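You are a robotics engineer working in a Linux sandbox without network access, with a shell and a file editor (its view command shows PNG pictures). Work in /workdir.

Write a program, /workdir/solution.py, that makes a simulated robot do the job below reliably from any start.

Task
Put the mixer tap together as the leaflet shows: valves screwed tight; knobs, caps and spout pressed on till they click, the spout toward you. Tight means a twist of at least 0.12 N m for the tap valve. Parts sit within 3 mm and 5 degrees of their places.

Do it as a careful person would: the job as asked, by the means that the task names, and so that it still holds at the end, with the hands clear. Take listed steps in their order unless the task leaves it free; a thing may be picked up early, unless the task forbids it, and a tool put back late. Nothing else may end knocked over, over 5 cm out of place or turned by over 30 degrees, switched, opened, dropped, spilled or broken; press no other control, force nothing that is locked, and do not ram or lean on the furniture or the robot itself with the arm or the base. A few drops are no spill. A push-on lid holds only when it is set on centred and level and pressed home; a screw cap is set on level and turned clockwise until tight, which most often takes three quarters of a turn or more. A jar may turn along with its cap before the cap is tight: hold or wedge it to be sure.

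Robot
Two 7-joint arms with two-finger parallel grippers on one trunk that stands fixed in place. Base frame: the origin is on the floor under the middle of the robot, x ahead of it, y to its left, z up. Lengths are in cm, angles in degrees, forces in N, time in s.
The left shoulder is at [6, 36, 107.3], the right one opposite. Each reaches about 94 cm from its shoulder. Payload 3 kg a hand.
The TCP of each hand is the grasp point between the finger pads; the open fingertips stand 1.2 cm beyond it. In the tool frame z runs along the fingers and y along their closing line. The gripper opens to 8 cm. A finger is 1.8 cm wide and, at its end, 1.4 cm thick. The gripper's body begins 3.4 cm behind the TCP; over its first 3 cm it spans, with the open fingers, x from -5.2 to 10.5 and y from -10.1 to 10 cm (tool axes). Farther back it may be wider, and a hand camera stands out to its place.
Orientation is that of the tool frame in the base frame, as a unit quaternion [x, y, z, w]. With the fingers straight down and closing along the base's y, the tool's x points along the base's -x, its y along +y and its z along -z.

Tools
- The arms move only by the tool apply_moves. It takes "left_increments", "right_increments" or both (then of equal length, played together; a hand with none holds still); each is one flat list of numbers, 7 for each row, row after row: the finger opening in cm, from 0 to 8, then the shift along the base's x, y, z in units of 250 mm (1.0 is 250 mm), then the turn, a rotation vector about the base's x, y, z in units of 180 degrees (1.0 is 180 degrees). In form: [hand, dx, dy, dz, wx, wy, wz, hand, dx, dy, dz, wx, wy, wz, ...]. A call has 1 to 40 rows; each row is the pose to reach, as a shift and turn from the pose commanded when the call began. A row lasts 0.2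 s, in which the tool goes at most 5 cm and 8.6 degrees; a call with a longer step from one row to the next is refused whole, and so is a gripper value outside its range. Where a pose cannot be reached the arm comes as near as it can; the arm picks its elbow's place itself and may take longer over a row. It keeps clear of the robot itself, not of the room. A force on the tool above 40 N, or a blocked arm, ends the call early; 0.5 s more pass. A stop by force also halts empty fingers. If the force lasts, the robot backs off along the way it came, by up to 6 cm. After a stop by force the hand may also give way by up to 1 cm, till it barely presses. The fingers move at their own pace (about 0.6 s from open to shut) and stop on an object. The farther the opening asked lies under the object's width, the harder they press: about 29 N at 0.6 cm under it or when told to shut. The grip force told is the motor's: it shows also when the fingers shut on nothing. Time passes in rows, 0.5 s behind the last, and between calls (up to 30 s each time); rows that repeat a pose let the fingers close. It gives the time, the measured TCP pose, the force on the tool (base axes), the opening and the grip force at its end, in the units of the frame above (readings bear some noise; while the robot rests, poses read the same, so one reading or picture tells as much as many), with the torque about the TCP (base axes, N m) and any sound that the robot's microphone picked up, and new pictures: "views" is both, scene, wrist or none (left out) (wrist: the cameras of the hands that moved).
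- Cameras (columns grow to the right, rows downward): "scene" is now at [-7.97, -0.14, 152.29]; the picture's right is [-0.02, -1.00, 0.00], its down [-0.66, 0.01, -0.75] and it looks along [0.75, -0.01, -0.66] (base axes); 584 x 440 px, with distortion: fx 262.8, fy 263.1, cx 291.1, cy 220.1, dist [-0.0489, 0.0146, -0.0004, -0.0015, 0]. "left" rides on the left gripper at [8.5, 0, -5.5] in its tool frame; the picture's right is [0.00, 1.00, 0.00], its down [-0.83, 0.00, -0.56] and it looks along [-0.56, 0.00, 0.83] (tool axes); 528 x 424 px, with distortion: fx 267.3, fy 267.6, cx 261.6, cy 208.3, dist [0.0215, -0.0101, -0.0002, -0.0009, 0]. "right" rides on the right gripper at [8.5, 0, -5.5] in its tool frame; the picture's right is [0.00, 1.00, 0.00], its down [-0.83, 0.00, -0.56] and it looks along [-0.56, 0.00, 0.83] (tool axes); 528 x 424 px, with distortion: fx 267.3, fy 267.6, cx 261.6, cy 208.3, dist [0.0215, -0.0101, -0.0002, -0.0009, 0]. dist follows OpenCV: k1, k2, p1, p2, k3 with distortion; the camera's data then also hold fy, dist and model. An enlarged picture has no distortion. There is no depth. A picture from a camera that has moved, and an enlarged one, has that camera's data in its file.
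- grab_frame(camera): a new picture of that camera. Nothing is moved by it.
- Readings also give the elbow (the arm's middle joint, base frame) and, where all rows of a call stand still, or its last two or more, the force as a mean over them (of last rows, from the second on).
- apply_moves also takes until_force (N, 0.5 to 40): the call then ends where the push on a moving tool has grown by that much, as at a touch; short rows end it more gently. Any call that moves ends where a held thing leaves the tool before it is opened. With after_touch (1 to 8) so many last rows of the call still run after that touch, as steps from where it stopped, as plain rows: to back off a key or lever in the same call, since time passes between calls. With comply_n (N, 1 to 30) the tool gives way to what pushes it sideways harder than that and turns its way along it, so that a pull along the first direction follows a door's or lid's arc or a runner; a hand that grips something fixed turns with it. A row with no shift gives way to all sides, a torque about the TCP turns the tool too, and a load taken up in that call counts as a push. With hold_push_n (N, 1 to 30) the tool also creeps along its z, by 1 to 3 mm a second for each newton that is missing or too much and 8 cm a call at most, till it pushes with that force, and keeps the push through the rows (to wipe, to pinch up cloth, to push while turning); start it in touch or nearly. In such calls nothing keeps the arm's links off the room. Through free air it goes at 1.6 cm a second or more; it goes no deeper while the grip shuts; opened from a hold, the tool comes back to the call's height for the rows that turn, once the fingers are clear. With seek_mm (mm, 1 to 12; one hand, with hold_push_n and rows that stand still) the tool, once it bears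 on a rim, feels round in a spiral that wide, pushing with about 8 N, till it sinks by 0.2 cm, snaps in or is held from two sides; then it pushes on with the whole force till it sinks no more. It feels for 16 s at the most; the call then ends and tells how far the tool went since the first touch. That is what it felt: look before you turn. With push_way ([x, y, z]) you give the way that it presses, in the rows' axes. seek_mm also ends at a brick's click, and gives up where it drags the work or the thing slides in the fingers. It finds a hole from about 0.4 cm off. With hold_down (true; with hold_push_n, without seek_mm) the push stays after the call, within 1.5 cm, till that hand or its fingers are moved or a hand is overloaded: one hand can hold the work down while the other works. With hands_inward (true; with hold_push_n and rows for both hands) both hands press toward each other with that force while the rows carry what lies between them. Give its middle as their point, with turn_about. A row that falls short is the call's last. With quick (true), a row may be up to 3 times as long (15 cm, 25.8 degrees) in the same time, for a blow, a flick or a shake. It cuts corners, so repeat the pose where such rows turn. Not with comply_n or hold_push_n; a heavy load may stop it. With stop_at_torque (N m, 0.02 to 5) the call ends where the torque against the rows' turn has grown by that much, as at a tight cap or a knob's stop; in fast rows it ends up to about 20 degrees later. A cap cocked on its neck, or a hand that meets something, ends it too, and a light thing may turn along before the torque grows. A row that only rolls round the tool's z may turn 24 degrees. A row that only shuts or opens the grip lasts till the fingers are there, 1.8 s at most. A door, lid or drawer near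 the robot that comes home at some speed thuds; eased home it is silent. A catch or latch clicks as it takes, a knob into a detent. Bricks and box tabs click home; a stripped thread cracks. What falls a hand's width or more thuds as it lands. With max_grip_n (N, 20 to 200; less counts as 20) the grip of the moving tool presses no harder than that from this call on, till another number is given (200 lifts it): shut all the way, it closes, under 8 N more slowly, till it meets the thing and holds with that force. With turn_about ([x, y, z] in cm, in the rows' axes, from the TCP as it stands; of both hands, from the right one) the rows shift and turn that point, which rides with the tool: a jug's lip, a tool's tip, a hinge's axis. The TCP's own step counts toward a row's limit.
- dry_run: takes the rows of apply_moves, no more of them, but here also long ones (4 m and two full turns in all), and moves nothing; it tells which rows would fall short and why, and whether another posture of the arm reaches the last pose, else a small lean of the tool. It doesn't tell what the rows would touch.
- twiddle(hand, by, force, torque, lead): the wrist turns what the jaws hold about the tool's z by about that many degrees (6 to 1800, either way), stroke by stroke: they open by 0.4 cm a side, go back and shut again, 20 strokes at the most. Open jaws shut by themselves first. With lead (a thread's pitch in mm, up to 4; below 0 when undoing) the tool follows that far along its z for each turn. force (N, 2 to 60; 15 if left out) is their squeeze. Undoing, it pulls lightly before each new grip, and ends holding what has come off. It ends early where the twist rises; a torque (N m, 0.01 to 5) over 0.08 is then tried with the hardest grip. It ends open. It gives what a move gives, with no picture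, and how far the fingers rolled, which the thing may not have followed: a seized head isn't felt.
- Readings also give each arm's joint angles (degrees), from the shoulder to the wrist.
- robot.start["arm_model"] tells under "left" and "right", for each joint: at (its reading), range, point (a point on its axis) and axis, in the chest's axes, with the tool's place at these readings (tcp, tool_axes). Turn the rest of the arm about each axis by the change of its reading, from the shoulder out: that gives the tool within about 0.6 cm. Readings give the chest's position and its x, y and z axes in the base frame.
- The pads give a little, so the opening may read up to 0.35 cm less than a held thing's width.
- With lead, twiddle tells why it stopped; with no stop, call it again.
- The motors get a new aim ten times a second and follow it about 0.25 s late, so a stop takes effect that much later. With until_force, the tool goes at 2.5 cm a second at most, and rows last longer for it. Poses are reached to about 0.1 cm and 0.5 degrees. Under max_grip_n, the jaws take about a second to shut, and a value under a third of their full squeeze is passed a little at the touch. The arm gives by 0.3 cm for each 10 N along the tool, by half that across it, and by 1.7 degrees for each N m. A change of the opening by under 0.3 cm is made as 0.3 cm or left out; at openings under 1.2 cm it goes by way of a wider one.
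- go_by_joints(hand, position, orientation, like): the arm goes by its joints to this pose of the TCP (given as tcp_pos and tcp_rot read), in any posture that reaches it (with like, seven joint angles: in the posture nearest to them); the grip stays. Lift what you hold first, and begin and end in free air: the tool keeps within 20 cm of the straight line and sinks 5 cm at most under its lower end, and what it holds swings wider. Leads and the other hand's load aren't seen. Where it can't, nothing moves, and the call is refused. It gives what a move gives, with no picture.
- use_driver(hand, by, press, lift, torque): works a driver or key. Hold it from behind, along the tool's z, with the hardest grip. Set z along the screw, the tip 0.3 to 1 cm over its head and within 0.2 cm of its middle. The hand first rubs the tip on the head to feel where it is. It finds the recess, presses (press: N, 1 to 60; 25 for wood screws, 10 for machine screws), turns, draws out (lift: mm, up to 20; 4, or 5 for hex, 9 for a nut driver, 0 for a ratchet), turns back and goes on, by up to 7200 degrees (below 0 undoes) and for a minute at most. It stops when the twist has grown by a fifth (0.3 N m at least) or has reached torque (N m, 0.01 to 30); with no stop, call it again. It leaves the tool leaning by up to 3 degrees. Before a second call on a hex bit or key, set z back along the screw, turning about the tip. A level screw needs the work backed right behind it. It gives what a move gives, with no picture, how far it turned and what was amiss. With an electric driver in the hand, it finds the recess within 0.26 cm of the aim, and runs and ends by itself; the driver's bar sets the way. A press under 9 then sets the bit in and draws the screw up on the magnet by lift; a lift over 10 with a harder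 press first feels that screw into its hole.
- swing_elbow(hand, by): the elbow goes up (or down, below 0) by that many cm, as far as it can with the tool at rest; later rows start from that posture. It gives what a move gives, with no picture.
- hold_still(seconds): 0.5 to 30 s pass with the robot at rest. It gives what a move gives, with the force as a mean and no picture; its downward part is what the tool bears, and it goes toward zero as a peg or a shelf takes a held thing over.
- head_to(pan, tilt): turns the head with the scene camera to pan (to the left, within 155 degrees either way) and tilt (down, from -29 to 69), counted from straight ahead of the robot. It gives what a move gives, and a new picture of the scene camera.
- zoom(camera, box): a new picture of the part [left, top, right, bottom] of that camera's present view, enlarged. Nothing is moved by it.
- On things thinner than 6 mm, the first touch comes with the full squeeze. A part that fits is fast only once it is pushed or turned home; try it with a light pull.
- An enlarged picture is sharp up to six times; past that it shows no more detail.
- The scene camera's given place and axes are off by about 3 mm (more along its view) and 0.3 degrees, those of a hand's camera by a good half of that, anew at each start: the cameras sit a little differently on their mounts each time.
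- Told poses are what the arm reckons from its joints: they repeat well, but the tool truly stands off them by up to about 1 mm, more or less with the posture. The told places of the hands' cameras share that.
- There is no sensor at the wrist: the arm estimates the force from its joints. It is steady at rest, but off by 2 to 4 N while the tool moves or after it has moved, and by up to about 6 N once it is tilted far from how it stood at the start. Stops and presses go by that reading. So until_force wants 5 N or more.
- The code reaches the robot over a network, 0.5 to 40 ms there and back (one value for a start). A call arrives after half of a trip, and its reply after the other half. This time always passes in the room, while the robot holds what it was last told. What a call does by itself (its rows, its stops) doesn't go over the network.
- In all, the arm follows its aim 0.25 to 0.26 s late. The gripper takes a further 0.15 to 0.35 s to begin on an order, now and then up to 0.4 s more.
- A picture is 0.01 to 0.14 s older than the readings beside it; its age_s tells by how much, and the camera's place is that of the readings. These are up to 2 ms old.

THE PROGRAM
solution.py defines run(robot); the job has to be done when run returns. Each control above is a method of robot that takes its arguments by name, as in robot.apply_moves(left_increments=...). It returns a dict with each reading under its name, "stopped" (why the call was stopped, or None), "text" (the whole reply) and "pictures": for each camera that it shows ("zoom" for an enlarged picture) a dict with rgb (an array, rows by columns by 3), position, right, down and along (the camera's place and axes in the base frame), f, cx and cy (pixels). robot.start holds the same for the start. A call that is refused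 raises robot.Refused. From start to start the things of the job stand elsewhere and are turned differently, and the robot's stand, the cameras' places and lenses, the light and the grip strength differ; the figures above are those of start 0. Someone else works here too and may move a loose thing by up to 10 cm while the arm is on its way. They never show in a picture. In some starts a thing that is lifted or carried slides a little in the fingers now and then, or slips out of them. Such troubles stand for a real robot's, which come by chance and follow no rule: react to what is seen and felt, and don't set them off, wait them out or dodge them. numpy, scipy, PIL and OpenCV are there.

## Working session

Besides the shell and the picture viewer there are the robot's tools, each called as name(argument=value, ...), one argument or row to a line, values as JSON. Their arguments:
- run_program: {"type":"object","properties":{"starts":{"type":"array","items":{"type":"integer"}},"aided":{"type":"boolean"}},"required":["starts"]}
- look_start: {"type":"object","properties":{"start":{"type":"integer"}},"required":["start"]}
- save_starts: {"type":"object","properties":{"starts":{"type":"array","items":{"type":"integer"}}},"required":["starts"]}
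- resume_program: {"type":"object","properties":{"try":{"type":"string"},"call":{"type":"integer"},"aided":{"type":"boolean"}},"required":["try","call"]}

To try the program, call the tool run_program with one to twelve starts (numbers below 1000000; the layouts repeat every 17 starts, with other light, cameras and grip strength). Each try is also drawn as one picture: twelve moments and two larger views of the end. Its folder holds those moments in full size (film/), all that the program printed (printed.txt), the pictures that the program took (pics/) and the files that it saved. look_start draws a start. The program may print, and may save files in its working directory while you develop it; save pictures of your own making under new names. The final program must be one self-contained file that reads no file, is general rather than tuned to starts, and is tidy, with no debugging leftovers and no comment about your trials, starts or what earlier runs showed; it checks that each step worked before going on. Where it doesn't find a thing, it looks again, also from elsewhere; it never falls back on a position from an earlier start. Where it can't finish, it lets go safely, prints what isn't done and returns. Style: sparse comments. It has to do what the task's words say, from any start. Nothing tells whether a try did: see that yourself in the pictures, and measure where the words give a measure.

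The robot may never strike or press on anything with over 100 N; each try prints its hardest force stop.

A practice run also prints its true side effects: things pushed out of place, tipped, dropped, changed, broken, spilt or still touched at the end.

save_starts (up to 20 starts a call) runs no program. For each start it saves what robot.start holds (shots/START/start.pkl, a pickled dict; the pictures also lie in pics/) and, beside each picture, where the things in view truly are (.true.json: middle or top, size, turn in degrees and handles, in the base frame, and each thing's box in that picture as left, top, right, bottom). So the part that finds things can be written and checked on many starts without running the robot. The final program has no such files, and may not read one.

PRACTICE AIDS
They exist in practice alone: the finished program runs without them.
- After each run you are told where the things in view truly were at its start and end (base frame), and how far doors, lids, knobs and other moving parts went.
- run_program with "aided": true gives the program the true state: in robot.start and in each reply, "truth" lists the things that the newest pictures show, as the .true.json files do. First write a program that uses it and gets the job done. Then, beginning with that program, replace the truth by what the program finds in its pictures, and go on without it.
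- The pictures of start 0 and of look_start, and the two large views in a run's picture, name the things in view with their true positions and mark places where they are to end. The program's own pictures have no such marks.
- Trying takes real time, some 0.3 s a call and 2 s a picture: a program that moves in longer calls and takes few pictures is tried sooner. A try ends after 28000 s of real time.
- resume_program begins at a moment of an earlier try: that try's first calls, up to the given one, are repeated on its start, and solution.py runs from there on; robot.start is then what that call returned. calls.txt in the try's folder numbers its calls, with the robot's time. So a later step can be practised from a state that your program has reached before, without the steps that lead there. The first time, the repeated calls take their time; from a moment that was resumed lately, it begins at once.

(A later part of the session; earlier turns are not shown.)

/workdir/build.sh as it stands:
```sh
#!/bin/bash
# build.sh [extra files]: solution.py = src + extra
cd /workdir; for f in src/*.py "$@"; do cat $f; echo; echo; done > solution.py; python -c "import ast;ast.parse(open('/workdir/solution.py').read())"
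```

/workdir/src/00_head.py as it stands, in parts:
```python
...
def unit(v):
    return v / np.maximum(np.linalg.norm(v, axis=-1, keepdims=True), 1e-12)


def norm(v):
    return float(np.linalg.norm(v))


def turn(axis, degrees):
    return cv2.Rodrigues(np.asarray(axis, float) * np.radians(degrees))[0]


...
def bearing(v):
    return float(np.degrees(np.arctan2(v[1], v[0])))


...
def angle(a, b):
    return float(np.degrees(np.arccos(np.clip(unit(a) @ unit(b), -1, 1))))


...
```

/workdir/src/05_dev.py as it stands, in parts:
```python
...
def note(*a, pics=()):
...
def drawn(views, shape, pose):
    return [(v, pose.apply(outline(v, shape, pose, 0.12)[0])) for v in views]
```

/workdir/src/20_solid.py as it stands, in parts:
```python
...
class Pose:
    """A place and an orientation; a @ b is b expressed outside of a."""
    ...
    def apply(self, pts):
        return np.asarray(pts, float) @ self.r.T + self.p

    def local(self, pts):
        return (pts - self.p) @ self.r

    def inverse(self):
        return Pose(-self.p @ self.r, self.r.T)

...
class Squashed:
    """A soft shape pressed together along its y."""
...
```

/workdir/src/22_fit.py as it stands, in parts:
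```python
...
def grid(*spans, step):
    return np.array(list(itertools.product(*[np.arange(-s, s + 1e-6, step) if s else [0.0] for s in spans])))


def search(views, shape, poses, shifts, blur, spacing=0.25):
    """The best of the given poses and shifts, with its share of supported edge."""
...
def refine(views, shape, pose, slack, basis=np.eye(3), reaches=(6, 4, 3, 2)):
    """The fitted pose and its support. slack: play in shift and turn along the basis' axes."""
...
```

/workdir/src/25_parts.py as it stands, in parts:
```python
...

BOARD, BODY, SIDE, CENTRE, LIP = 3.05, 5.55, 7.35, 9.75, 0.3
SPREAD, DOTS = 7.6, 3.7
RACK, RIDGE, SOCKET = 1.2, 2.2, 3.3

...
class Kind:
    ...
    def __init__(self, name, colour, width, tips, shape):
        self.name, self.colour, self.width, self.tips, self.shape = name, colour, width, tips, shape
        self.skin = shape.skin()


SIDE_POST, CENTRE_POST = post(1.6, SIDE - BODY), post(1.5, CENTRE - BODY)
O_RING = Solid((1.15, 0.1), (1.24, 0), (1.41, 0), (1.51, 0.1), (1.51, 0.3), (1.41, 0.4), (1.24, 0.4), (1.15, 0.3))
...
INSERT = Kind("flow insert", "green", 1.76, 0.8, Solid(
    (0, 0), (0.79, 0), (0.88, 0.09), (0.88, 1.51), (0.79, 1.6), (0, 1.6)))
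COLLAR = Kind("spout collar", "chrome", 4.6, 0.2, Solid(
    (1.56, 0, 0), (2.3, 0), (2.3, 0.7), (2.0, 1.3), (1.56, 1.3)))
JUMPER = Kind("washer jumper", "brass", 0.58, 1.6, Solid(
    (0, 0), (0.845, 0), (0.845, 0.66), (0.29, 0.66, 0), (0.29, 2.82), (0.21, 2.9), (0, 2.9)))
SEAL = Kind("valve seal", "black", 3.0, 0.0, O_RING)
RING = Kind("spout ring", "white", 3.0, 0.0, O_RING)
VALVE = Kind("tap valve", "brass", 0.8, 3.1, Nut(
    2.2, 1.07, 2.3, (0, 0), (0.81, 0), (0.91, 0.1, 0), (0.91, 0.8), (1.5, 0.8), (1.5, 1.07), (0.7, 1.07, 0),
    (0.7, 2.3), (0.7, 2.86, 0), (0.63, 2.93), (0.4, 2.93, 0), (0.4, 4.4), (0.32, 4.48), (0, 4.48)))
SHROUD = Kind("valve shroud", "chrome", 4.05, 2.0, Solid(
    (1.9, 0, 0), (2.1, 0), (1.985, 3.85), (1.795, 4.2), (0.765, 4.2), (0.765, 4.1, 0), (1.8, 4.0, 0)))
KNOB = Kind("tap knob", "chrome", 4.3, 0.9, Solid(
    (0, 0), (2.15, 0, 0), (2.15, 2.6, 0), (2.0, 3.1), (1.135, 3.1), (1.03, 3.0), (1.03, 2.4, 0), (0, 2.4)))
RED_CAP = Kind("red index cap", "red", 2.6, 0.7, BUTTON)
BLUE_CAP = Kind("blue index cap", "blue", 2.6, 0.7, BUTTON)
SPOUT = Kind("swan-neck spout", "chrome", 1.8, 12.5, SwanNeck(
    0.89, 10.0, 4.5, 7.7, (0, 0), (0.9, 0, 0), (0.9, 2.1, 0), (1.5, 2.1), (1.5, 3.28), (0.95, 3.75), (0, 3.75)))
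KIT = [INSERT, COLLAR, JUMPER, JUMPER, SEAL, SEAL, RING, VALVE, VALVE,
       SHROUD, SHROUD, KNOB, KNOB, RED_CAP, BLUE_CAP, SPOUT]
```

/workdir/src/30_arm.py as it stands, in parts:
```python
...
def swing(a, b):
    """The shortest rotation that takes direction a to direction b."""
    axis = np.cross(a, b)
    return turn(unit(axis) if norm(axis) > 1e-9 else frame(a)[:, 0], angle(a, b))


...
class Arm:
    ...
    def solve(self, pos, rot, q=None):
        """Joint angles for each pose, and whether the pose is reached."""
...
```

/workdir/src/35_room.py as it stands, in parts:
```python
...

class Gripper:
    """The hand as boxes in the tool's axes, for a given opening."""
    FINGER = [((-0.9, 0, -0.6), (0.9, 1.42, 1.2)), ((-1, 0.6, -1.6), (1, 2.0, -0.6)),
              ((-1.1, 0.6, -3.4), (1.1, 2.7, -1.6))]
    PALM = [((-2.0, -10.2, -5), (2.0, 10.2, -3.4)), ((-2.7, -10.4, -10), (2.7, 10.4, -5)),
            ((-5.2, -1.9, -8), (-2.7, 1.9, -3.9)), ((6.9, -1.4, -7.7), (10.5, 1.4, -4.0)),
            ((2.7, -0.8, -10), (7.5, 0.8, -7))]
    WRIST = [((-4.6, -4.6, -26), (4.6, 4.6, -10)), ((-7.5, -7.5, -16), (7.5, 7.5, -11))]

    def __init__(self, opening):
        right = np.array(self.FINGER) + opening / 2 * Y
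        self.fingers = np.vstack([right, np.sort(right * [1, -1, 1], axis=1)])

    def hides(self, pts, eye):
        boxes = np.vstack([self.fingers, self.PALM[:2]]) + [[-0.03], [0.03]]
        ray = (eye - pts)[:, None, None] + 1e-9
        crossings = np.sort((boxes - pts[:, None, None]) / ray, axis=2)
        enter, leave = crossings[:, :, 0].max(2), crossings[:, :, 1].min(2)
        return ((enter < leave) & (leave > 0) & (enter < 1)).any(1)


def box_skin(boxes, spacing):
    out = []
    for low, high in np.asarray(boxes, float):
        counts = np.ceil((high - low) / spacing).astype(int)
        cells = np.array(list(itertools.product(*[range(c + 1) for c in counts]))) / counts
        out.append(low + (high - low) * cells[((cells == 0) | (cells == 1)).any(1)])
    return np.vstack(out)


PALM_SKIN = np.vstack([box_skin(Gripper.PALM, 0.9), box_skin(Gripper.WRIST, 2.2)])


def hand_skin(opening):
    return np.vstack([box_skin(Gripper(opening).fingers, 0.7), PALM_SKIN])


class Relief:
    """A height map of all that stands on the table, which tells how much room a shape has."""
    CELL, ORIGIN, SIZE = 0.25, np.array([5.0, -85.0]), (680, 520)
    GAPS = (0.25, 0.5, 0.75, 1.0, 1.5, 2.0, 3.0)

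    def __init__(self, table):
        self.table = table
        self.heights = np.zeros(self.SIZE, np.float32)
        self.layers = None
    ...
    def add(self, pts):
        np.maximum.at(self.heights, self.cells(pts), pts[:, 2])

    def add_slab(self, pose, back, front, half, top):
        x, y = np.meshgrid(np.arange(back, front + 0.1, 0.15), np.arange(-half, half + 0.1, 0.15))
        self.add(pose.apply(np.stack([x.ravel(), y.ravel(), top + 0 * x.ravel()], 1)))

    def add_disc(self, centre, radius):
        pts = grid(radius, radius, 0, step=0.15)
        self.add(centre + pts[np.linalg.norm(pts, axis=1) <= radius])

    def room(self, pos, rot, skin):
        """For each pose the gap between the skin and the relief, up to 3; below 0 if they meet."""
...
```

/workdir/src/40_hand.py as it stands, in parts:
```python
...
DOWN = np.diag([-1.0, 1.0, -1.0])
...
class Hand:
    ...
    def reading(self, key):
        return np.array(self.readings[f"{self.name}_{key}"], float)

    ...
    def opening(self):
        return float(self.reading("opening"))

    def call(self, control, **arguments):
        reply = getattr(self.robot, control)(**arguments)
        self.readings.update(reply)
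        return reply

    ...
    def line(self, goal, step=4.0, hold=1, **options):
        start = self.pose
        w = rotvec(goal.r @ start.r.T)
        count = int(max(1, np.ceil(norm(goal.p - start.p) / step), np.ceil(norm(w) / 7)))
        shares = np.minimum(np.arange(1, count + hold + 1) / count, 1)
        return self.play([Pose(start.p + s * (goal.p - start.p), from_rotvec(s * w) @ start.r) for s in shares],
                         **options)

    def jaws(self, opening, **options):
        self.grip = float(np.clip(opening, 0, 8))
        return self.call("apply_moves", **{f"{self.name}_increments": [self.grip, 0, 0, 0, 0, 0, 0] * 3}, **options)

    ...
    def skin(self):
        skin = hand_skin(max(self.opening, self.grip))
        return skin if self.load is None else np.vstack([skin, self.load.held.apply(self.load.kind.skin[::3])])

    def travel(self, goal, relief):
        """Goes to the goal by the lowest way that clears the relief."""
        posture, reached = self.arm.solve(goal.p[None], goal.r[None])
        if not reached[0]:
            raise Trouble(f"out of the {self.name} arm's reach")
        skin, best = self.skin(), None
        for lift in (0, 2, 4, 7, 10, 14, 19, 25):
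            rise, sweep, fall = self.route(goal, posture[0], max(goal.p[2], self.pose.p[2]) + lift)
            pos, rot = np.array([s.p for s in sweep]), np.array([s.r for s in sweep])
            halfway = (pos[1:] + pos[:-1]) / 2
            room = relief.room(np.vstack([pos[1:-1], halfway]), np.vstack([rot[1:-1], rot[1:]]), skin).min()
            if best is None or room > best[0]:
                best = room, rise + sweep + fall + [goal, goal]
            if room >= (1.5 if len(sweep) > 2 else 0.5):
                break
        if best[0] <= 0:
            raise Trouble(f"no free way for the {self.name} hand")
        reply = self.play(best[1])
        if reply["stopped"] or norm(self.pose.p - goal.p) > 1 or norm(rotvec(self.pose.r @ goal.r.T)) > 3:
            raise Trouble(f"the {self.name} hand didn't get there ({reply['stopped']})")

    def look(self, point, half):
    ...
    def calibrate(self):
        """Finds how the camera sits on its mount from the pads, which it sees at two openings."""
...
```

View /workdir/tmp/a.png

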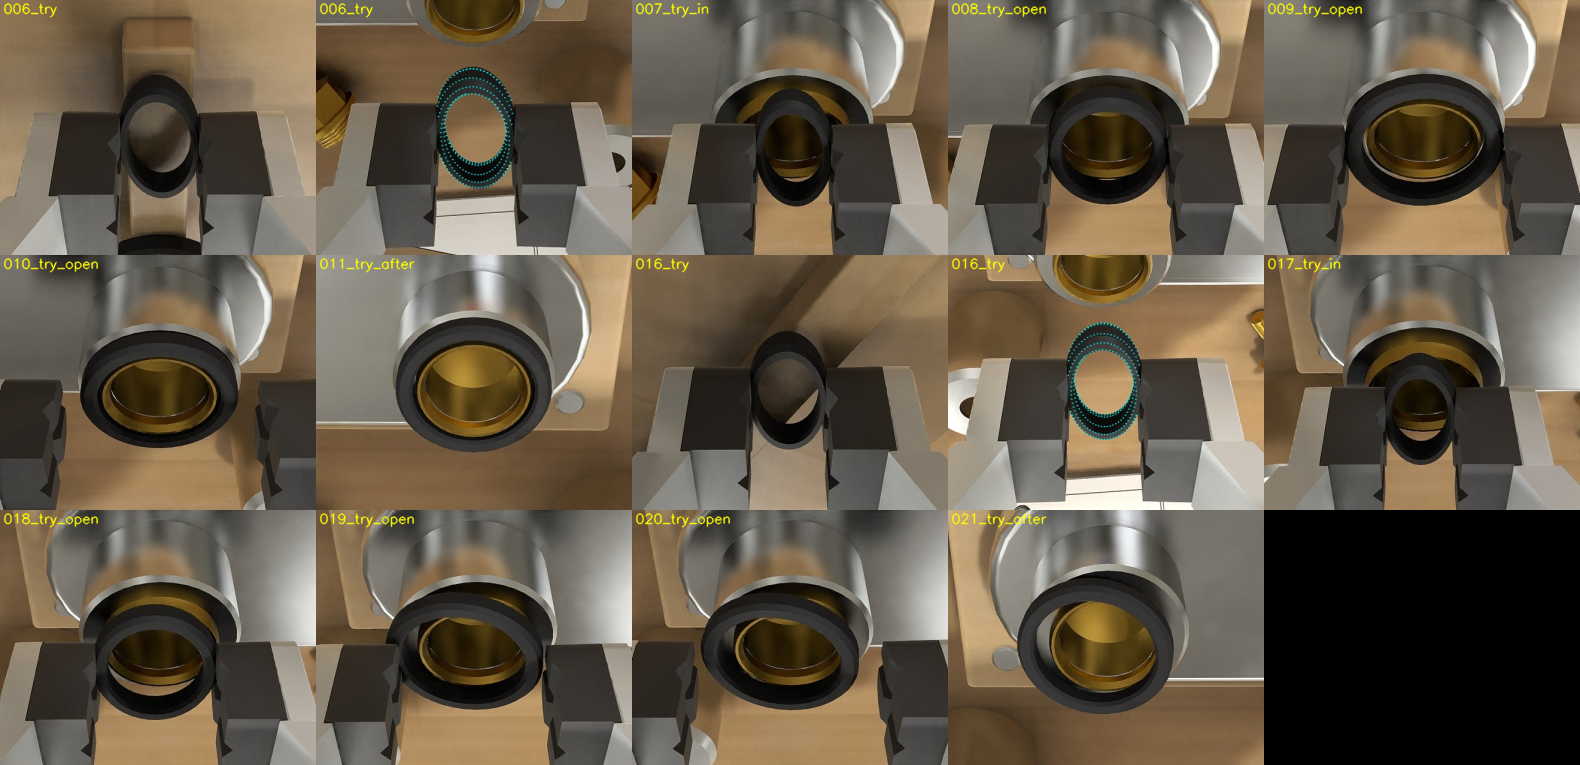

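```bash
cd /workdir
python - <<'E'
s=open('src/35_room.py').read()
a=s.index('class Gripper'); b=s.index('class Relief')
s=s[:a]+'''class Gripper:
    """The hand as boxes in the tool's axes, for a given opening."""
    FINGER = [((-0.9, 0, -0.6), (0.9, 1.42, 1.2)), ((-1, 0.6, -1.6), (1, 2.0, -0.6)),
              ((-1.1, 0.6, -3.4), (1.1, 2.7, -1.6))]
    PALM = [((-2.0, -10.2, -5), (2.0, 10.2, -3.4)), ((-2.7, -10.4, -10), (2.7, 10.4, -5)),
            ((-5.2, -1.9, -8), (-2.7, 1.9, -3.9)), ((6.9, -1.4, -7.7), (10.5, 1.4, -4.0)),
            ((2.7, -0.8, -10), (7.5, 0.8, -7))]
    WRIST = [((-4.5, -2.6, -26), (4.5, 2.6, -10)), ((-3.2, -11, -17), (3.2, 11, -10))]

    def __init__(self, opening):
        right = np.array(self.FINGER) + opening / 2 * Y
        self.fingers = np.vstack([right, np.sort(right * [1, -1, 1], axis=1)])

    def hides(self, pts, eye):
        boxes = np.vstack([self.fingers, self.PALM[:2]]) + [[-0.03], [0.03]]
        ray = (eye - pts)[:, None, None] + 1e-9
        crossings = np.sort((boxes - pts[:, None, None]) / ray, axis=2)
        enter, leave = crossings[:, :, 0].max(2), crossings[:, :, 1].min(2)
        return ((enter < leave) & (leave > 0) & (enter < 1)).any(1)

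    def skin(self):
        return np.vstack([box_skin(self.fingers, 0.7), PALM_SKIN])


def box_gap(boxes, pts):
    low, high = np.asarray(boxes, float).transpose(1, 0, 2)[:, :, None]
    return float(np.linalg.norm(np.maximum(np.maximum(low - pts, pts - high), 0), axis=2).min())


def palm_gap(tool, pts):
    return box_gap(Gripper.PALM + Gripper.WRIST, tool.local(pts))


def box_skin(boxes, spacing):
    out = []
    for low, high in np.asarray(boxes, float):
        counts = np.ceil((high - low) / spacing).astype(int)
        cells = np.array(list(itertools.product(*[range(c + 1) for c in counts]))) / counts
        out.append(low + (high - low) * cells[((cells == 0) | (cells == 1)).any(1)])
    return np.vstack(out)


PALM_SKIN = np.vstack([box_skin(Gripper.PALM, 1.0), box_skin(Gripper.WRIST, 2.0)])


def cramp(room):
    """The cost of working with so little room."""
    return np.interp(room, [-2, -0.01, 0, 0.25, 0.5, 0.75, 1, 1.5, 2, 3], [400, 100, 40, 14, 6, 3, 1.6, 0.6, 0.2, 0])


'''+s[b:]
open('src/35_room.py','w').write(s)
s=open('src/40_hand.py').read()
s=s.replace("skin = hand_skin(max(self.opening, self.grip))","skin = Gripper(max(self.opening, self.grip)).skin()")
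s=s.replace('''    def travel(self''','''    def rate(self, poses, opening, relief, hover=6.0):
        """The cost of each tool pose in room, strain and turning; infinite out of reach."""
        pos, rot = np.array([p.p for p in poses]), np.array([p.r for p in poses])
        cost = np.full(len(poses), np.inf)
        near = np.flatnonzero(np.linalg.norm(pos - 20.7 * rot[:, :, 2] - self.arm.shoulder, axis=1) < 82)
        if len(near):
            q, reached = self.arm.solve(pos[near], rot[near])
            near, q = near[reached], q[reached]
        if len(near):
            high, reached = self.arm.solve(pos[near] + hover * Z, rot[near], q)
            near, q, high = near[reached], q[reached], high[reached]
        if len(near):
            spare = np.minimum(np.minimum(q, high) - self.arm.low, self.arm.high - np.maximum(q, high))
            strain = (np.maximum(0, 1 - spare / 14) ** 2) @ [4, 4, 4, 3, 4, 4, 6] + (q[:, 2] / 30) ** 2
            turning = np.abs(q[:, 6] - self.reading("joint angles")[6]) / 300
            cost[near] = strain + turning + cramp(relief.room(pos[near], rot[near], Gripper(opening).skin()))
        return cost

    def travel(self''')
open('src/40_hand.py','w').write(s)
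s=open('src/25_parts.py').read()
s=s.replace("RACK, RIDGE, SOCKET = 1.2, 2.2, 3.3","RACK, RIDGE, SOCKET = 1.4, 2.2, 3.3").replace("BOARD, BODY, SIDE, CENTRE, LIP = 3.05, 5.55, 7.35, 9.75, 0.3","BOARD, BODY, SIDE, CENTRE, LIP = 3.0, 5.6, 7.4, 9.8, 0.3")
s=s.replace('"black", 3.0, 0.0','"black", 3.0, 0.03').replace('"white", 3.0, 0.0','"white", 3.0, 0.03')
s=s.replace("        self.skin = shape.skin()\n","        self.skin = shape.skin()\n        self.soft = shape is O_RING\n")
open('src/25_parts.py','w').write(s)
E
cat > src/50_grips.py <<'E'
# ---------------------------------------------------------------- grips and places

PAD = np.array([0, 0, 0.3])


class Grip:
    """The tool's pose in a part's axes. Only a grip from the top can fit the part."""

    def __init__(self, pose, width, cost, top=True):
        self.pose, self.width, self.cost, self.top = pose, width, cost, top
        self.wide = width + 1.3


def grip_at(point, rot, anchor=PAD):
    return Pose(point - rot @ anchor, rot)


def top_grip(kind, tilt):
    rot = turn(Y, tilt) @ DOWN
    corner = np.array([-0.8 * np.sign(tilt), 0, 1.2])
    anchor = np.array([-0.45 * np.clip(tilt / 20, -1, 1), 0, 0.75])
    pose = grip_at((kind.tips + (rot @ (anchor - corner))[2]) * Z, rot, anchor)
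    return Grip(pose, kind.width, (abs(tilt) / (7 if kind.soft else 14)) ** 1.5)


def spout_grips():
    shape, grips = SPOUT.shape, []
    arch = shape.rise * Z + shape.bend * (X - turn(Y, 32) @ X)
    for tilt, flip in itertools.product((0, 8, -8, 16, -16, 25, -25), (0, 180)):
        rot = turn(Y, tilt) @ turn(Z, flip) @ DOWN
        grips.append(Grip(grip_at(arch, rot), SPOUT.width, abs(tilt) / 12 + 8 * bool(flip)))
    for height, way, tilt, flip in itertools.product((6, 8), (0, 30, -30), (45, 60, 80), (0, 180)):
        rot = turn(Z, way) @ turn(Y, -tilt) @ turn(Z, flip) @ DOWN
        grips.append(Grip(grip_at(height * Z, rot), SPOUT.width, 1 + abs(way) / 30, top=False))
    return [g for g in grips if palm_gap(g.pose, SPOUT.skin) > 0.45]


def top_grips(kind):
    if kind is SPOUT:
        return [g for g in spout_grips() if g.top]
    tilts = (0,) if kind is VALVE else (0, 6, -6, 12, -12, 20, -20, 27, 34, 41)
    return [g for g in (top_grip(kind, t) for t in tilts) if palm_gap(g.pose, kind.skin) > 0.3]


def side_grips(thing):
    """Grips across a lying valve, whose axes have y level and x upward."""
    grips = []
    for flip, lean in itertools.product((0, 180), (0, 9, 18)):
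        rot = turn(Y, 90 + lean) @ turn(Z, flip) @ DOWN
        grips.append(Grip(grip_at((2.08 + lean / 55) * Z, rot, 0.5 * Z), 2.4, lean / 5, top=False))
    return grips


def spins(kind):
    return [Pose(0 * Z, turn(Z, a)) for a in ((0,) if kind is SPOUT else range(0, 360, 15))]


def hand_gap(first, second):
    """The room between two hands that hold a part with these grips."""
    boxes = np.vstack([Gripper(first.wide).fingers, Gripper.PALM, Gripper.WRIST])
    pts = first.pose.local(second.pose.apply(Gripper(second.wide).skin()))
    return min(box_gap(boxes[6:], pts), 4 * box_gap(boxes[:6], pts) + 0.5)


class Thing:
    def __init__(self, kind, pose):
        self.kind, self.pose = kind, pose
        self.held = None
        self.step = None

    @property
    def upright(self):
        return angle(self.pose.axis, Z) < 20


class Step:
    """A part's place on a post, with its foot's heights over the post's shoulder."""

    def __init__(self, kind, post, clear, release, home, press=False):
        self.kind, self.post, self.press = kind, post, press
        self.clear, self.release, self.home = clear, release, home


STEPS = [Step(INSERT, 0, 0.3, -0.42, -4.0), Step(COLLAR, 0, 0.3, -3.7, -4.2),
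         *(Step(JUMPER, side, 0.3, -1.05, -1.2) for side in (1, -1)),
         *(Step(SEAL, side, 1.7, 0.33, 0) for side in (1, -1)), Step(RING, 0, 0.3, 0.33, 0),
         *(Step(VALVE, side, 1.7, -0.4, -0.4) for side in (1, -1)),
         *(Step(SHROUD, side, 4.1, -1.7, -1.8) for side in (1, -1)),
         *(Step(KNOB, side, 4.1, 2.4, 2.4, True) for side in (1, -1)),
         Step(RED_CAP, 1, 5.6, 4.9, 4.9, True), Step(BLUE_CAP, -1, 5.6, 4.9, 4.9, True),
         Step(SPOUT, 0, 0.4, -1.7, -1.7, True)]
E
cat > x3.py <<'E'
def brief(r):
    return [l for l in r['text'].split('\n') if not any(l.startswith(k) for k in ('left_','right_','chest','head','time_s','truth','left joints','right joints'))]
def lying(base,axis):
    y=unit(np.cross(axis,Z)); return Pose(base,np.column_stack([np.cross(y,axis),y,axis]))
class Job:
    def __init__(self,robot):
        self.robot=robot; rd=dict(robot.start); self.hands=[Hand(robot,rd,n) for n in ('left','right')]
        self.table=74; self.tap=Pose([64.4,20.43,74],turn(Z,-45)); self.things=[]
        for t in robot.start['truth']:
            k=[k for k in KIT if k.name==t['name']]
            if not k: continue
            k=k[0]; c=np.array(t['centre'])
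            if k is VALVE: a=turn(Z,t['yaw'])@turn(Y,107.6)@Z; P=lying(c-2.25*a,a)
            elif k is SPOUT: r=turn(Z,t['yaw']-90); P=Pose(c*[1,1,0]+75.2*Z-4.4*r[:,0],r); self.rack=Pose(P.p*[1,1,0]+74*Z,r)
            else: P=Pose([*c[:2],t['foot_top_z'][0]])
            self.things.append(Thing(k,P))
    def post(self,side): return self.tap@Pose([0,side*SPREAD,SIDE if side else CENTRE])
    def relief(self,without=(),post=None):
        r=Relief(self.table)
        r.add_slab(self.tap,-4.8,4.8,11.5,BOARD); r.add_slab(self.tap,-2.6,2.6,10.2,BODY)
        r.add_slab(self.tap,20,30,30,27)
        for s in (0,1,-1):
            if s!=post: r.add_disc(self.post(s).p+LIP*Z,1.6)
        r.add_slab(self.rack,-18.8,3.6,4.6,RACK); r.add_disc(self.rack.p+SOCKET*Z,2.3)
        for t in self.things:
            if t not in without and t.held is None and not (t.step and t.step.post==post): r.add(t.pose.apply(t.kind.skin))
        return r
    def park(self,h):
        s=1 if h.name=='left' else -1; goal=Pose([40,50*s,108],turn(Z,20*s)@DOWN)
        if norm(h.pose.p-goal.p)>1: h.travel(goal,self.relief())
    def best(self,h,base,kind,grip,relief,hover=6,turns=None):
        poses=[base@s@grip.pose for s in (turns or spins(kind))]; c=h.rate(poses,grip.wide,relief,hover); k=np.argmin(c); return c[k]+grip.cost,poses[k]
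    def tru(self,kind): return [(t['centre'],t['tilt'],t['yaw']) for t in self.hands[0].readings['truth'] if t['name']==kind.name]
    def sight(self,h,thing,span=.8,slack=(1,1,.08,0,0,0),screens=()):
        k=thing.kind; P=thing.pose
        v=h.look(P.apply(k.shape.top/2*Z) if k is not SPOUT else P.apply([2,0,7]),(max(k.shape.radius,k.shape.top/2)+span+.4) if k is not SPOUT else 10); v.screens+=screens
        poses=[P@Pose(0*Z,turn(Z,a)) for a in ((0,15,30,45) if k is VALVE else (0,))]
        s,Q=search([v],k.shape,poses,grid(span,span,0,step=.04),.04); s,Q=refine([v],k.shape,Q,slack)
        note('sight',k.name,s,Q.p,Q.p-P.p,Q.axis,pics=drawn([v],k.shape,Q)); return s,Q
    def pick(self,h,thing,grip,tool):
        k=thing.kind; rel=thing.pose.inverse()@tool; h.grip=min(8,grip.wide)
        h.travel(tool+6*Z,self.relief())
        s,Q=self.sight(h,thing,slack=(1,1,.08,0,0,0) if thing.upright and k is not SPOUT else (1,1,.08,3,3,8))
        if k is VALVE: Q=lying(Q.p,Q.axis)
        thing.pose=Q; r=h.line(Q@rel,step=2,until_force=12); note('down',brief(r),h.pose.p-(Q@rel).p)
        h.jaws(0); h.jaws(0); note('grip',h.opening,h.reading('grip_force'))
        thing.held=h.pose.inverse()@Q; h.load=thing; h.line(h.pose+(4 if k is not SPOUT else 3.5)*Z,step=1.5)
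    def inhand(self,h):
        thing=h.load; k=thing.kind; shape=Squashed(k.shape,.5) if k.soft else k.shape; P=h.pose@thing.held
        v=h.look(P.apply(k.shape.top/2*Z) if k is not SPOUT else P.apply(3.5*Z),max(k.shape.radius,k.shape.top/2)+.8 if k is not SPOUT else 5)
        s0,Q0=refine([v],shape,P,[.1,.05,.02,1,1,3],h.pose.r,(12,8,6,4,3,2))
        s,Q=refine([v],shape,Q0,[.3,.05,.3,2,5,5],h.pose.r,(12,8,6,4,3,2)); i=h.pose.inverse()
        note('held',k.name,h.opening,thing.held.p,s0,(i@Q0).p,(i@Q0).axis,s,(i@Q).p,(i@Q).axis,pics=drawn([v],shape,Q0)+drawn([v],shape,Q))
        thing.held=i@(Q0 if s<s0+.05 else Q); return h.pose@thing.held,shape
    def place(self,h,step,grip,tool):
        thing=h.load; k=thing.kind; D=self.post(step.post)
        h.travel(tool+(step.clear+2.2-step.release)*Z,self.relief())
        Q,shape=self.inhand(h)
        mark=[t for t in self.things if t.step and t.step.post==step.post and t.kind in (VALVE,SHROUD,KNOB)]
        S,M=(mark[-1].kind.shape,mark[-1].pose) if mark else ((SIDE_POST if step.post else CENTRE_POST),D)
        v=h.look(M.apply(S.top*Z),2.8); v.screens.append((Q,shape)); s,M2=search([v],S,[M],grid(.3,.3,0,step=.03),.03); s,M2=refine([v],S,M2,[1,1,.03,0,0,0])
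        note('mark',s,M2.p-M.p,pics=drawn([v],S,M2))
        foot=np.array([*M2.p[:2],D.p[2]]); rot=swing(Q.axis,Z)@h.pose.r
        if k is SPOUT: rot=self.tap.r@turn(Z,180)@thing.held.r.T
        def at(z): return Pose(foot+z*Z-rot@thing.held.p,rot)
        h.line(at(step.clear+.4),step=2); note('near',h.pose.p-at(0).p,h.reading('wrist_force'))
        r=h.line(at(step.release),step=.4,until_force=8); note('in',brief(r),h.pose.p-at(0).p,h.reading('wrist_force'),self.tru(k),pics=[(h.look(M.apply(S.top*Z),4),)])
        if step.press:
            for f in (10,18,28):
                r=h.line(h.pose,hold=9,hold_push_n=f,push_way=[0,0,-1]); note('press',f,brief(r),h.pose.p-at(0).p,h.reading('wrist_force'),self.tru(k))
                if 'click' in r['text']: break
        if k.soft:
            for g in (2.2,2.8,3.7): h.jaws(g)
        else: r=h.jaws(grip.width+1 if k is not VALVE else 3.5); note('open',brief(r))
        h.load=None; thing.held=None; thing.step=step; thing.pose=Pose(foot+step.home*Z,(at(0)@Pose(0*Z,rot.T@(h.pose.r@np.eye(3)))).r@np.eye(3) if False else (self.tap.r@turn(Z,180) if k is SPOUT else np.eye(3)))
        z=(h.pose.p-at(0).p)[2]
        if k is VALVE:
            P=Pose(foot+z*Z); v=h.look(P.p+2*Z,3); s,P=search([v],k.shape,[P@Pose(0*Z,turn(Z,a)) for a in range(0,60,10)],grid(.2,.2,.4,step=.04),.03); s,P=refine([v],k.shape,P,[.1,.1,.3,3,3,10]); note('stands',s,P.p-foot,P.axis,self.tru(k),pics=drawn([v],k.shape,P))
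            h.line(Pose(foot+(P.p[2]-foot[2]+1.25+1.2)*Z,h.pose.r),step=1,until_force=8)
            for i in range(3):
                r=h.call('twiddle',hand=h.name,by=900,force=15,torque=.2,lead=1.5); note('twiddle',brief(r),h.pose.p-foot,h.opening,self.tru(k),pics=[(h.look(P.p+2*Z,3),)])
                if r['stopped']: break
            h.grip=min(8,h.opening)
        h.line(h.pose+7*Z,step=2); v=h.look(thing.pose.apply(k.shape.top/2*Z),4 if k is not SPOUT else 10)
        s,P=search([v],k.shape,[thing.pose@Pose(0*Z,turn(Z,a)) for a in ((0,15,30,45) if k is VALVE else (0,))],grid(.1,.1,.5,step=.04),.03); s,P=refine([v],k.shape,P,[.05,.05,.5,3,3,10]); note('after',s,P.p-foot,P.axis,self.tru(k),pics=drawn([v],k.shape,P))
        if k in (VALVE,SHROUD,KNOB) and s>.3: thing.pose=P
    def handover(self,a,b,gb):
        thing=a.load; k=thing.kind; self.inhand(a); rel=self.relief()
        spots=[self.tap.apply([x,y,z]) for x in (-10,) for y in (-24,-16,-8,0,8) for z in ((15,19) if k is not SPOUT else (18,24))]
        tools=[Pose(p,turn(Z,yaw)@turn(Y,t)@DOWN) for p in spots for yaw in (60,90,120,-60,-90,-120) for t in (-60,-45,45,60)]
        ca=a.rate(tools,3,rel,0); cb=b.rate([t@thing.held@gb.pose for t in tools],gb.wide,rel,0)
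        side=np.array([(t.axis-(t@thing.held@gb.pose).axis)[1]*(1 if a.name=='right' else -1) for t in tools])
        c=ca+cb-3*side+np.array([t.p[2]/10 for t in tools]); i=np.argmin(c); note('meet',c[i],ca[i],cb[i],tools[i].p,tools[i].axis)
        a.travel(tools[i],rel); self.inhand(a); P=a.pose@thing.held
        rel.add(a.pose.apply(a.skin())); b.grip=gb.wide; goal=P@gb.pose; b.travel(goal+-12*goal.axis,rel); b.line(goal+-4*goal.axis)
        v=b.look(P.apply(2.5*Z),3.5); v.screens.append((a.pose,Gripper(a.opening)))
        s,Q=search([v],k.shape,[P],grid(.4,.4,.4,step=.05),.04); s,Q=refine([v],k.shape,Q,[.15,.15,.15,1,1,1]); note('offer',s,Q.p-P.p,Q.axis-P.axis,pics=drawn([v],k.shape,Q))
        r=b.line(Q@gb.pose,step=1.5,until_force=8); note('meet',brief(r),b.pose.p-(Q@gb.pose).p); b.jaws(0); b.jaws(0); note('took',b.opening,b.reading('wrist_force'),a.reading('wrist_force'))
        thing.held=b.pose.inverse()@Q; a.jaws(4); a.load=None; b.load=thing; a.line(a.pose+-9*a.pose.axis); self.inhand(b); self.park(a)
    def do(self,step):
        k=step.kind; D=self.post(step.post)+step.release*Z
        if k is SPOUT: D=Pose(D.p,self.tap.r@turn(Z,180))
        there=self.relief(post=step.post); opts=[]
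        for thing in [t for t in self.things if t.kind is k and not t.step]:
            here=self.relief([thing])
            for h in self.hands:
                if k is VALVE:
                    b=self.hands[h is self.hands[0]]
                    for ga in side_grips(thing):
                        c1,t1=self.best(h,thing.pose,k,ga,here,turns=[Pose(0*Z)])
                        for a in (0,180):
                            g=top_grips(k)[0]; gb=Grip(Pose(0*Z,turn(Z,a))@g.pose,g.width,0); c2,t2=self.best(b,D,k,gb,there); opts.append((c1+c2+cramp(hand_gap(ga,gb)),thing,h,ga,t1,b,gb,t2))
                else:
                    for g in top_grips(k):
                        c1,t1=self.best(h,thing.pose,k,g,here); c2,t2=self.best(h,D,k,g,there); opts.append((c1+c2,thing,h,g,t1,h,g,t2))
        c,thing,a,ga,t1,b,gb,t2=min(opts,key=lambda o:o[0]); note('plan',k.name,c,a.name,b.name,t1.axis,bearing(t1.r[:,0]),bearing(t2.r[:,0]))
        self.park(self.hands[a is self.hands[0]])
        self.pick(a,thing,ga,t1)
        if b is not a: self.handover(a,b,gb)
        self.place(b,step,gb,t2)
def run(robot):
    j=Job(robot)
    for h in j.hands: h.calibrate()
    for i,s in enumerate(STEPS):
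        if s.post==-1: continue
        j.do(s)
E
./build.sh x3.py
```

```text
(no output)
```

run_program(
  starts=[1],
  aided=true,
)

```text
start 1: the program crashed; ended at 35 s after 28 calls; force stops 0; side effects: none; picture: runs/016_start1/film.png
truly, at the start (base frame, cm): valve seal middle [42.0, 0.1, 76.4], turned 130.0 degrees; valve seal middle [45.2, -3.8, 76.4], turned 130.0 degrees; spout ring middle [48.4, -7.6, 76.4], turned 130.0 degrees; spout collar middle [75.6, 37.1, 74.6], turned 81.0 degrees; flow insert middle [59.5, 28.4, 74.8], turned -46.0 degrees; washer jumper middle [48.4, 20.5, 75.4], turned 71.0 degrees; valve shroud middle [81.1, 21.7, 76.1], turned 27.0 degrees; washer jumper middle [45.9, 13.3, 75.4], turned 34.0 degrees; valve shroud middle [62.9, 4.8, 76.1], turned -102.0 degrees; tap valve middle [72.3, 13.2, 75.1], turned 175.0 degrees; tap knob middle [84.4, 30.6, 75.5], turned -158.0 degrees; red index cap middle [81.2, 43.6, 74.8], turned 61.0 degrees; tap valve middle [57.8, 34.7, 75.1], turned 139.0 degrees; tap knob middle [76.2, 51.5, 75.5], turned -109.0 degrees; blue index cap middle [36.2, 7.2, 74.8], turned 101.0 degrees; swan-neck spout middle [54.4, -14.7, 83.1], turned 40.0 degrees
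truly, at the end (base frame, cm): valve seal middle [42.0, 0.1, 76.4], turned 130.0 degrees; valve seal middle [45.2, -3.8, 76.4], turned 130.0 degrees; spout ring middle [48.4, -7.6, 76.4], turned 130.0 degrees; spout collar middle [75.6, 37.1, 74.6], turned 81.0 degrees; flow insert middle [64.3, 20.5, 80.6], turned -16.0 degrees; washer jumper middle [48.4, 20.5, 75.4], turned 71.0 degrees; valve shroud middle [81.1, 21.7, 76.1], turned 27.0 degrees; washer jumper middle [45.9, 13.3, 75.4], turned 34.0 degrees; valve shroud middle [62.9, 4.8, 76.1], turned -102.0 degrees; tap valve middle [72.3, 13.2, 75.1], turned 175.0 degrees; tap knob middle [84.4, 30.6, 75.5], turned -158.0 degrees; red index cap middle [81.2, 43.6, 74.8], turned 61.0 degrees; tap valve middle [57.8, 34.7, 75.1], turned 139.0 degrees; tap knob middle [76.2, 51.5, 75.5], turned -109.0 degrees; blue index cap middle [36.2, 7.2, 74.8], turned 101.0 degrees; swan-neck spout middle [54.4, -14.7, 83.1], turned 40.0 degrees
1 mount left [ 0.003  0.062 -0.068  0.068 -0.    -0.042]
2 mount right [ 0.052  0.013 -0.104 -0.143 -0.     0.061]
3 plan flow insert 1.348 left left [ 0.074 -0.074 -0.995] 135.0 165.0
4 sight flow insert 0.736 [59.583 28.379 74.044] [ 0.083 -0.021  0.044] [0. 0. 1.]
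5 down [] [-0.012 -0.039 -0.051]
6 grip 1.63 29.1
7 held flow insert 1.63 [0.281 0.038 2.018] 0.747 [ 0.269 -0.007  2.009] [-0.103  0.002 -0.995] 0.73 [ 0.281 -0.008  1.999] [-0.103  0.003 -0.995]
8 mark 0.556 [0.044 0.022 0.011]
9 near [ 0.047 -0.059  0.744] [ 0.5 -1.  -1.8]
10 in [] [ 0.047  0.031 -0.386] [ 0.   1.  -0.9] [([64.4, 20.5, 84.2], 0, -16.0)]
11 open []
Traceback (most recent call last):
  File "solution.py", line 1020, in run
    j.do(s)
    ~~~~^^^
  File "solution.py", line 1014, in do
    self.place(b,step,gb,t2)
    ~~~~~~~~~~^^^^^^^^^^^^^^
  File "solution.py", line 970, in place
    z=(h.pose.p-at(0).p)[2]
                ~~^^^
  File "solution.py", line 959, in at
    def at(z): return Pose(foot+z*Z-rot@thing.held.p,rot)
                                        ^^^^^^^^^^^^
AttributeError: 'NoneType' object has no attribute 'p'
```

```bash
cd /workdir && python - <<'E'
s=open('x3.py').read()
s=s.replace("        def at(z): return Pose(foot+z*Z-rot@thing.held.p,rot)","        off=rot@thing.held.p\n        def at(z): return Pose(foot+z*Z-off,rot)")
s=s.replace("(at(0)@Pose(0*Z,rot.T@(h.pose.r@np.eye(3)))).r@np.eye(3) if False else ","")
open('x3.py','w').write(s)
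E
./build.sh x3.py
```

```text
(no output)
```

run_program(
  starts=[1],
  aided=true,
)

```text
start 1: the program ran to its end; ended at 397 s after 202 calls; force stops 0; side effects: none; picture: runs/017_start1/film.png
truly, at the start (base frame, cm): valve seal middle [42.0, 0.1, 76.4], turned 130.0 degrees; valve seal middle [45.2, -3.8, 76.4], turned 130.0 degrees; spout ring middle [48.4, -7.6, 76.4], turned 130.0 degrees; spout collar middle [75.6, 37.1, 74.6], turned 81.0 degrees; flow insert middle [59.5, 28.4, 74.8], turned -46.0 degrees; washer jumper middle [48.4, 20.5, 75.4], turned 71.0 degrees; valve shroud middle [81.1, 21.7, 76.1], turned 27.0 degrees; washer jumper middle [45.9, 13.3, 75.4], turned 34.0 degrees; valve shroud middle [62.9, 4.8, 76.1], turned -102.0 degrees; tap valve middle [72.3, 13.2, 75.1], turned 175.0 degrees; tap knob middle [84.4, 30.6, 75.5], turned -158.0 degrees; red index cap middle [81.2, 43.6, 74.8], turned 61.0 degrees; tap valve middle [57.8, 34.7, 75.1], turned 139.0 degrees; tap knob middle [76.2, 51.5, 75.5], turned -109.0 degrees; blue index cap middle [36.2, 7.2, 74.8], turned 101.0 degrees; swan-neck spout middle [54.4, -14.7, 83.1], turned 40.0 degrees
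truly, at the end (base frame, cm): valve seal middle [79.3, 7.0, 75.2], turned 105.0 degrees; spout ring middle [65.1, 19.9, 83.9], turned -67.0 degrees; spout collar middle [64.3, 20.4, 80.2], turned 51.0 degrees; flow insert middle [64.3, 20.5, 80.6], turned -15.0 degrees; washer jumper middle [48.4, 20.5, 75.4], turned 71.0 degrees; valve shroud middle [69.8, 25.8, 81.7], turned -63.0 degrees; washer jumper middle [69.8, 25.9, 81.6], turned 49.0 degrees; valve shroud middle [62.9, 4.8, 76.1], turned -102.0 degrees; tap valve middle [69.7, 25.9, 83.3], turned 179.0 degrees; tap knob middle [84.4, 30.6, 75.5], turned -158.0 degrees; red index cap middle [69.7, 25.9, 87.4], turned 46.0 degrees; tap valve middle [57.8, 34.7, 75.1], turned 139.0 degrees; tap knob middle [69.7, 25.9, 85.5], turned -139.0 degrees; blue index cap middle [36.2, 7.2, 74.8], turned 101.0 degrees; swan-neck spout middle [68.0, 17.7, 92.8], turned -135.0 degrees; parts board middle [72.2, 13.6, 80.7], turned 49.0 degrees
.3  1.9 16.5] [([84.4, 30.6, 75.5], 0, -158.0), ([69.8, 25.9, 85.6], 0, -139.0)]
91 press 28 ['heard: snap'] [0.019 0.009 2.597] [-11.7   2.5  27.6] [([84.4, 30.6, 75.5], 0, -158.0), ([69.7, 25.9, 85.5], 0, -139.0)]
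92 open []
93 after 0.698 [0.006 0.026 2.647] [0.001 0.001 1.   ] [([84.4, 30.6, 75.5], 0, -158.0), ([69.7, 25.9, 85.5], 0, -139.0)]
94 plan red index cap 0.032 left left [ 0.  0. -1.] 75.0 60.0
95 sight red index cap 0.637 [81.184 43.593 74.015] [-0.016 -0.007  0.015] [-0.  0.  1.]
96 down [] [-0.064 -0.003  0.065]
97 grip 2.45 29.3
98 held red index cap 2.45 [0.014 0.062 1.965] 0.344 [-0.014  0.052  1.967] [-0.014 -0.009 -1.   ] 0.561 [-0.156 -0.002  2.113] [-0.025  0.011 -1.   ]
99 mark 0.662 [-0.004 -0.014  0.003]
100 near [ 0.004 -0.001  6.052] [ 1.8 -0.7 -2.1]
101 in ["stopped in row 3 (left hand): the force on the tool changed by as much as was asked; the commanded pose now lies on the row's line, as far along as the tool got"] [ 0.024 -0.051  5.392] [0.  0.  0.1] [([69.8, 26.0, 87.7], 1, 46.0)]
102 press 10 [] [-0.016 -0.111  5.292] [-2.8 -1.4  9.5] [([69.8, 25.9, 87.6], 4, 47.0)]
103 press 18 [] [-0.036 -0.131  5.222] [-9.5 -0.6 17.7] [([69.7, 25.9, 87.6], 6, 47.0)]
104 press 28 [] [-0.076 -0.161  5.162] [-14.    0.2  27.8] [([69.7, 25.9, 87.6], 8, 47.0)]
105 open []
106 after 0.631 [-0.008 -0.049  5.197] [0.006 0.009 1.   ] [([69.7, 25.9, 87.4], 0, 46.0)]
107 plan swan-neck spout 9.528 left left [ 0.177 -0.211 -0.961] 130.0 -45.0
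108 sight swan-neck spout 0.541 [ 51.585 -11.442  75.219] [ 0.013 -0.113  0.019] [ 0.01  -0.009  1.   ]
109 down [] [-0.073  0.022  0.007]
110 grip 1.78 29.0
111 held swan-neck spout 1.78 [ 3.956 -0.036 12.058] 0.598 [ 3.805 -0.008 12.054] [-0.274  0.003 -0.962] 0.637 [ 3.784  0.002 11.947] [-0.259  0.001 -0.966]
112 mark 0.036 [-0.271  0.269 -0.001]
113 near [ 0.075 -0.021  1.615] [-1.6  1.7 10.8]
114 in ["stopped in row 3 (left hand): the force on the tool changed by as much as was asked; the commanded pose now lies on the row's line, as far along as the tool got"] [ 0.115 -0.091  1.715] [-1.1  1.7 -0.6] [([61.2, 23.6, 93.6], 1, -134.0)]
115 press 10 [] [ 0.015 -0.061  1.625] [-0.3  2.5  6.9] [([61.1, 23.6, 93.5], 1, -134.0)]
116 press 18 [] [ 0.055 -0.101  1.625] [-2.4  2.5 14.9] [([61.1, 23.6, 93.5], 1, -134.0)]
117 press 28 [] [ 0.135 -0.171  1.625] [-2.9  2.6 24.8] [([61.2, 23.5, 93.6], 2, -134.0)]
118 open []
119 after 0.021 [ 0.098  0.096 -2.354] [0.004 0.002 1.   ] [([68.0, 17.7, 92.8], 31, -135.0)]
```

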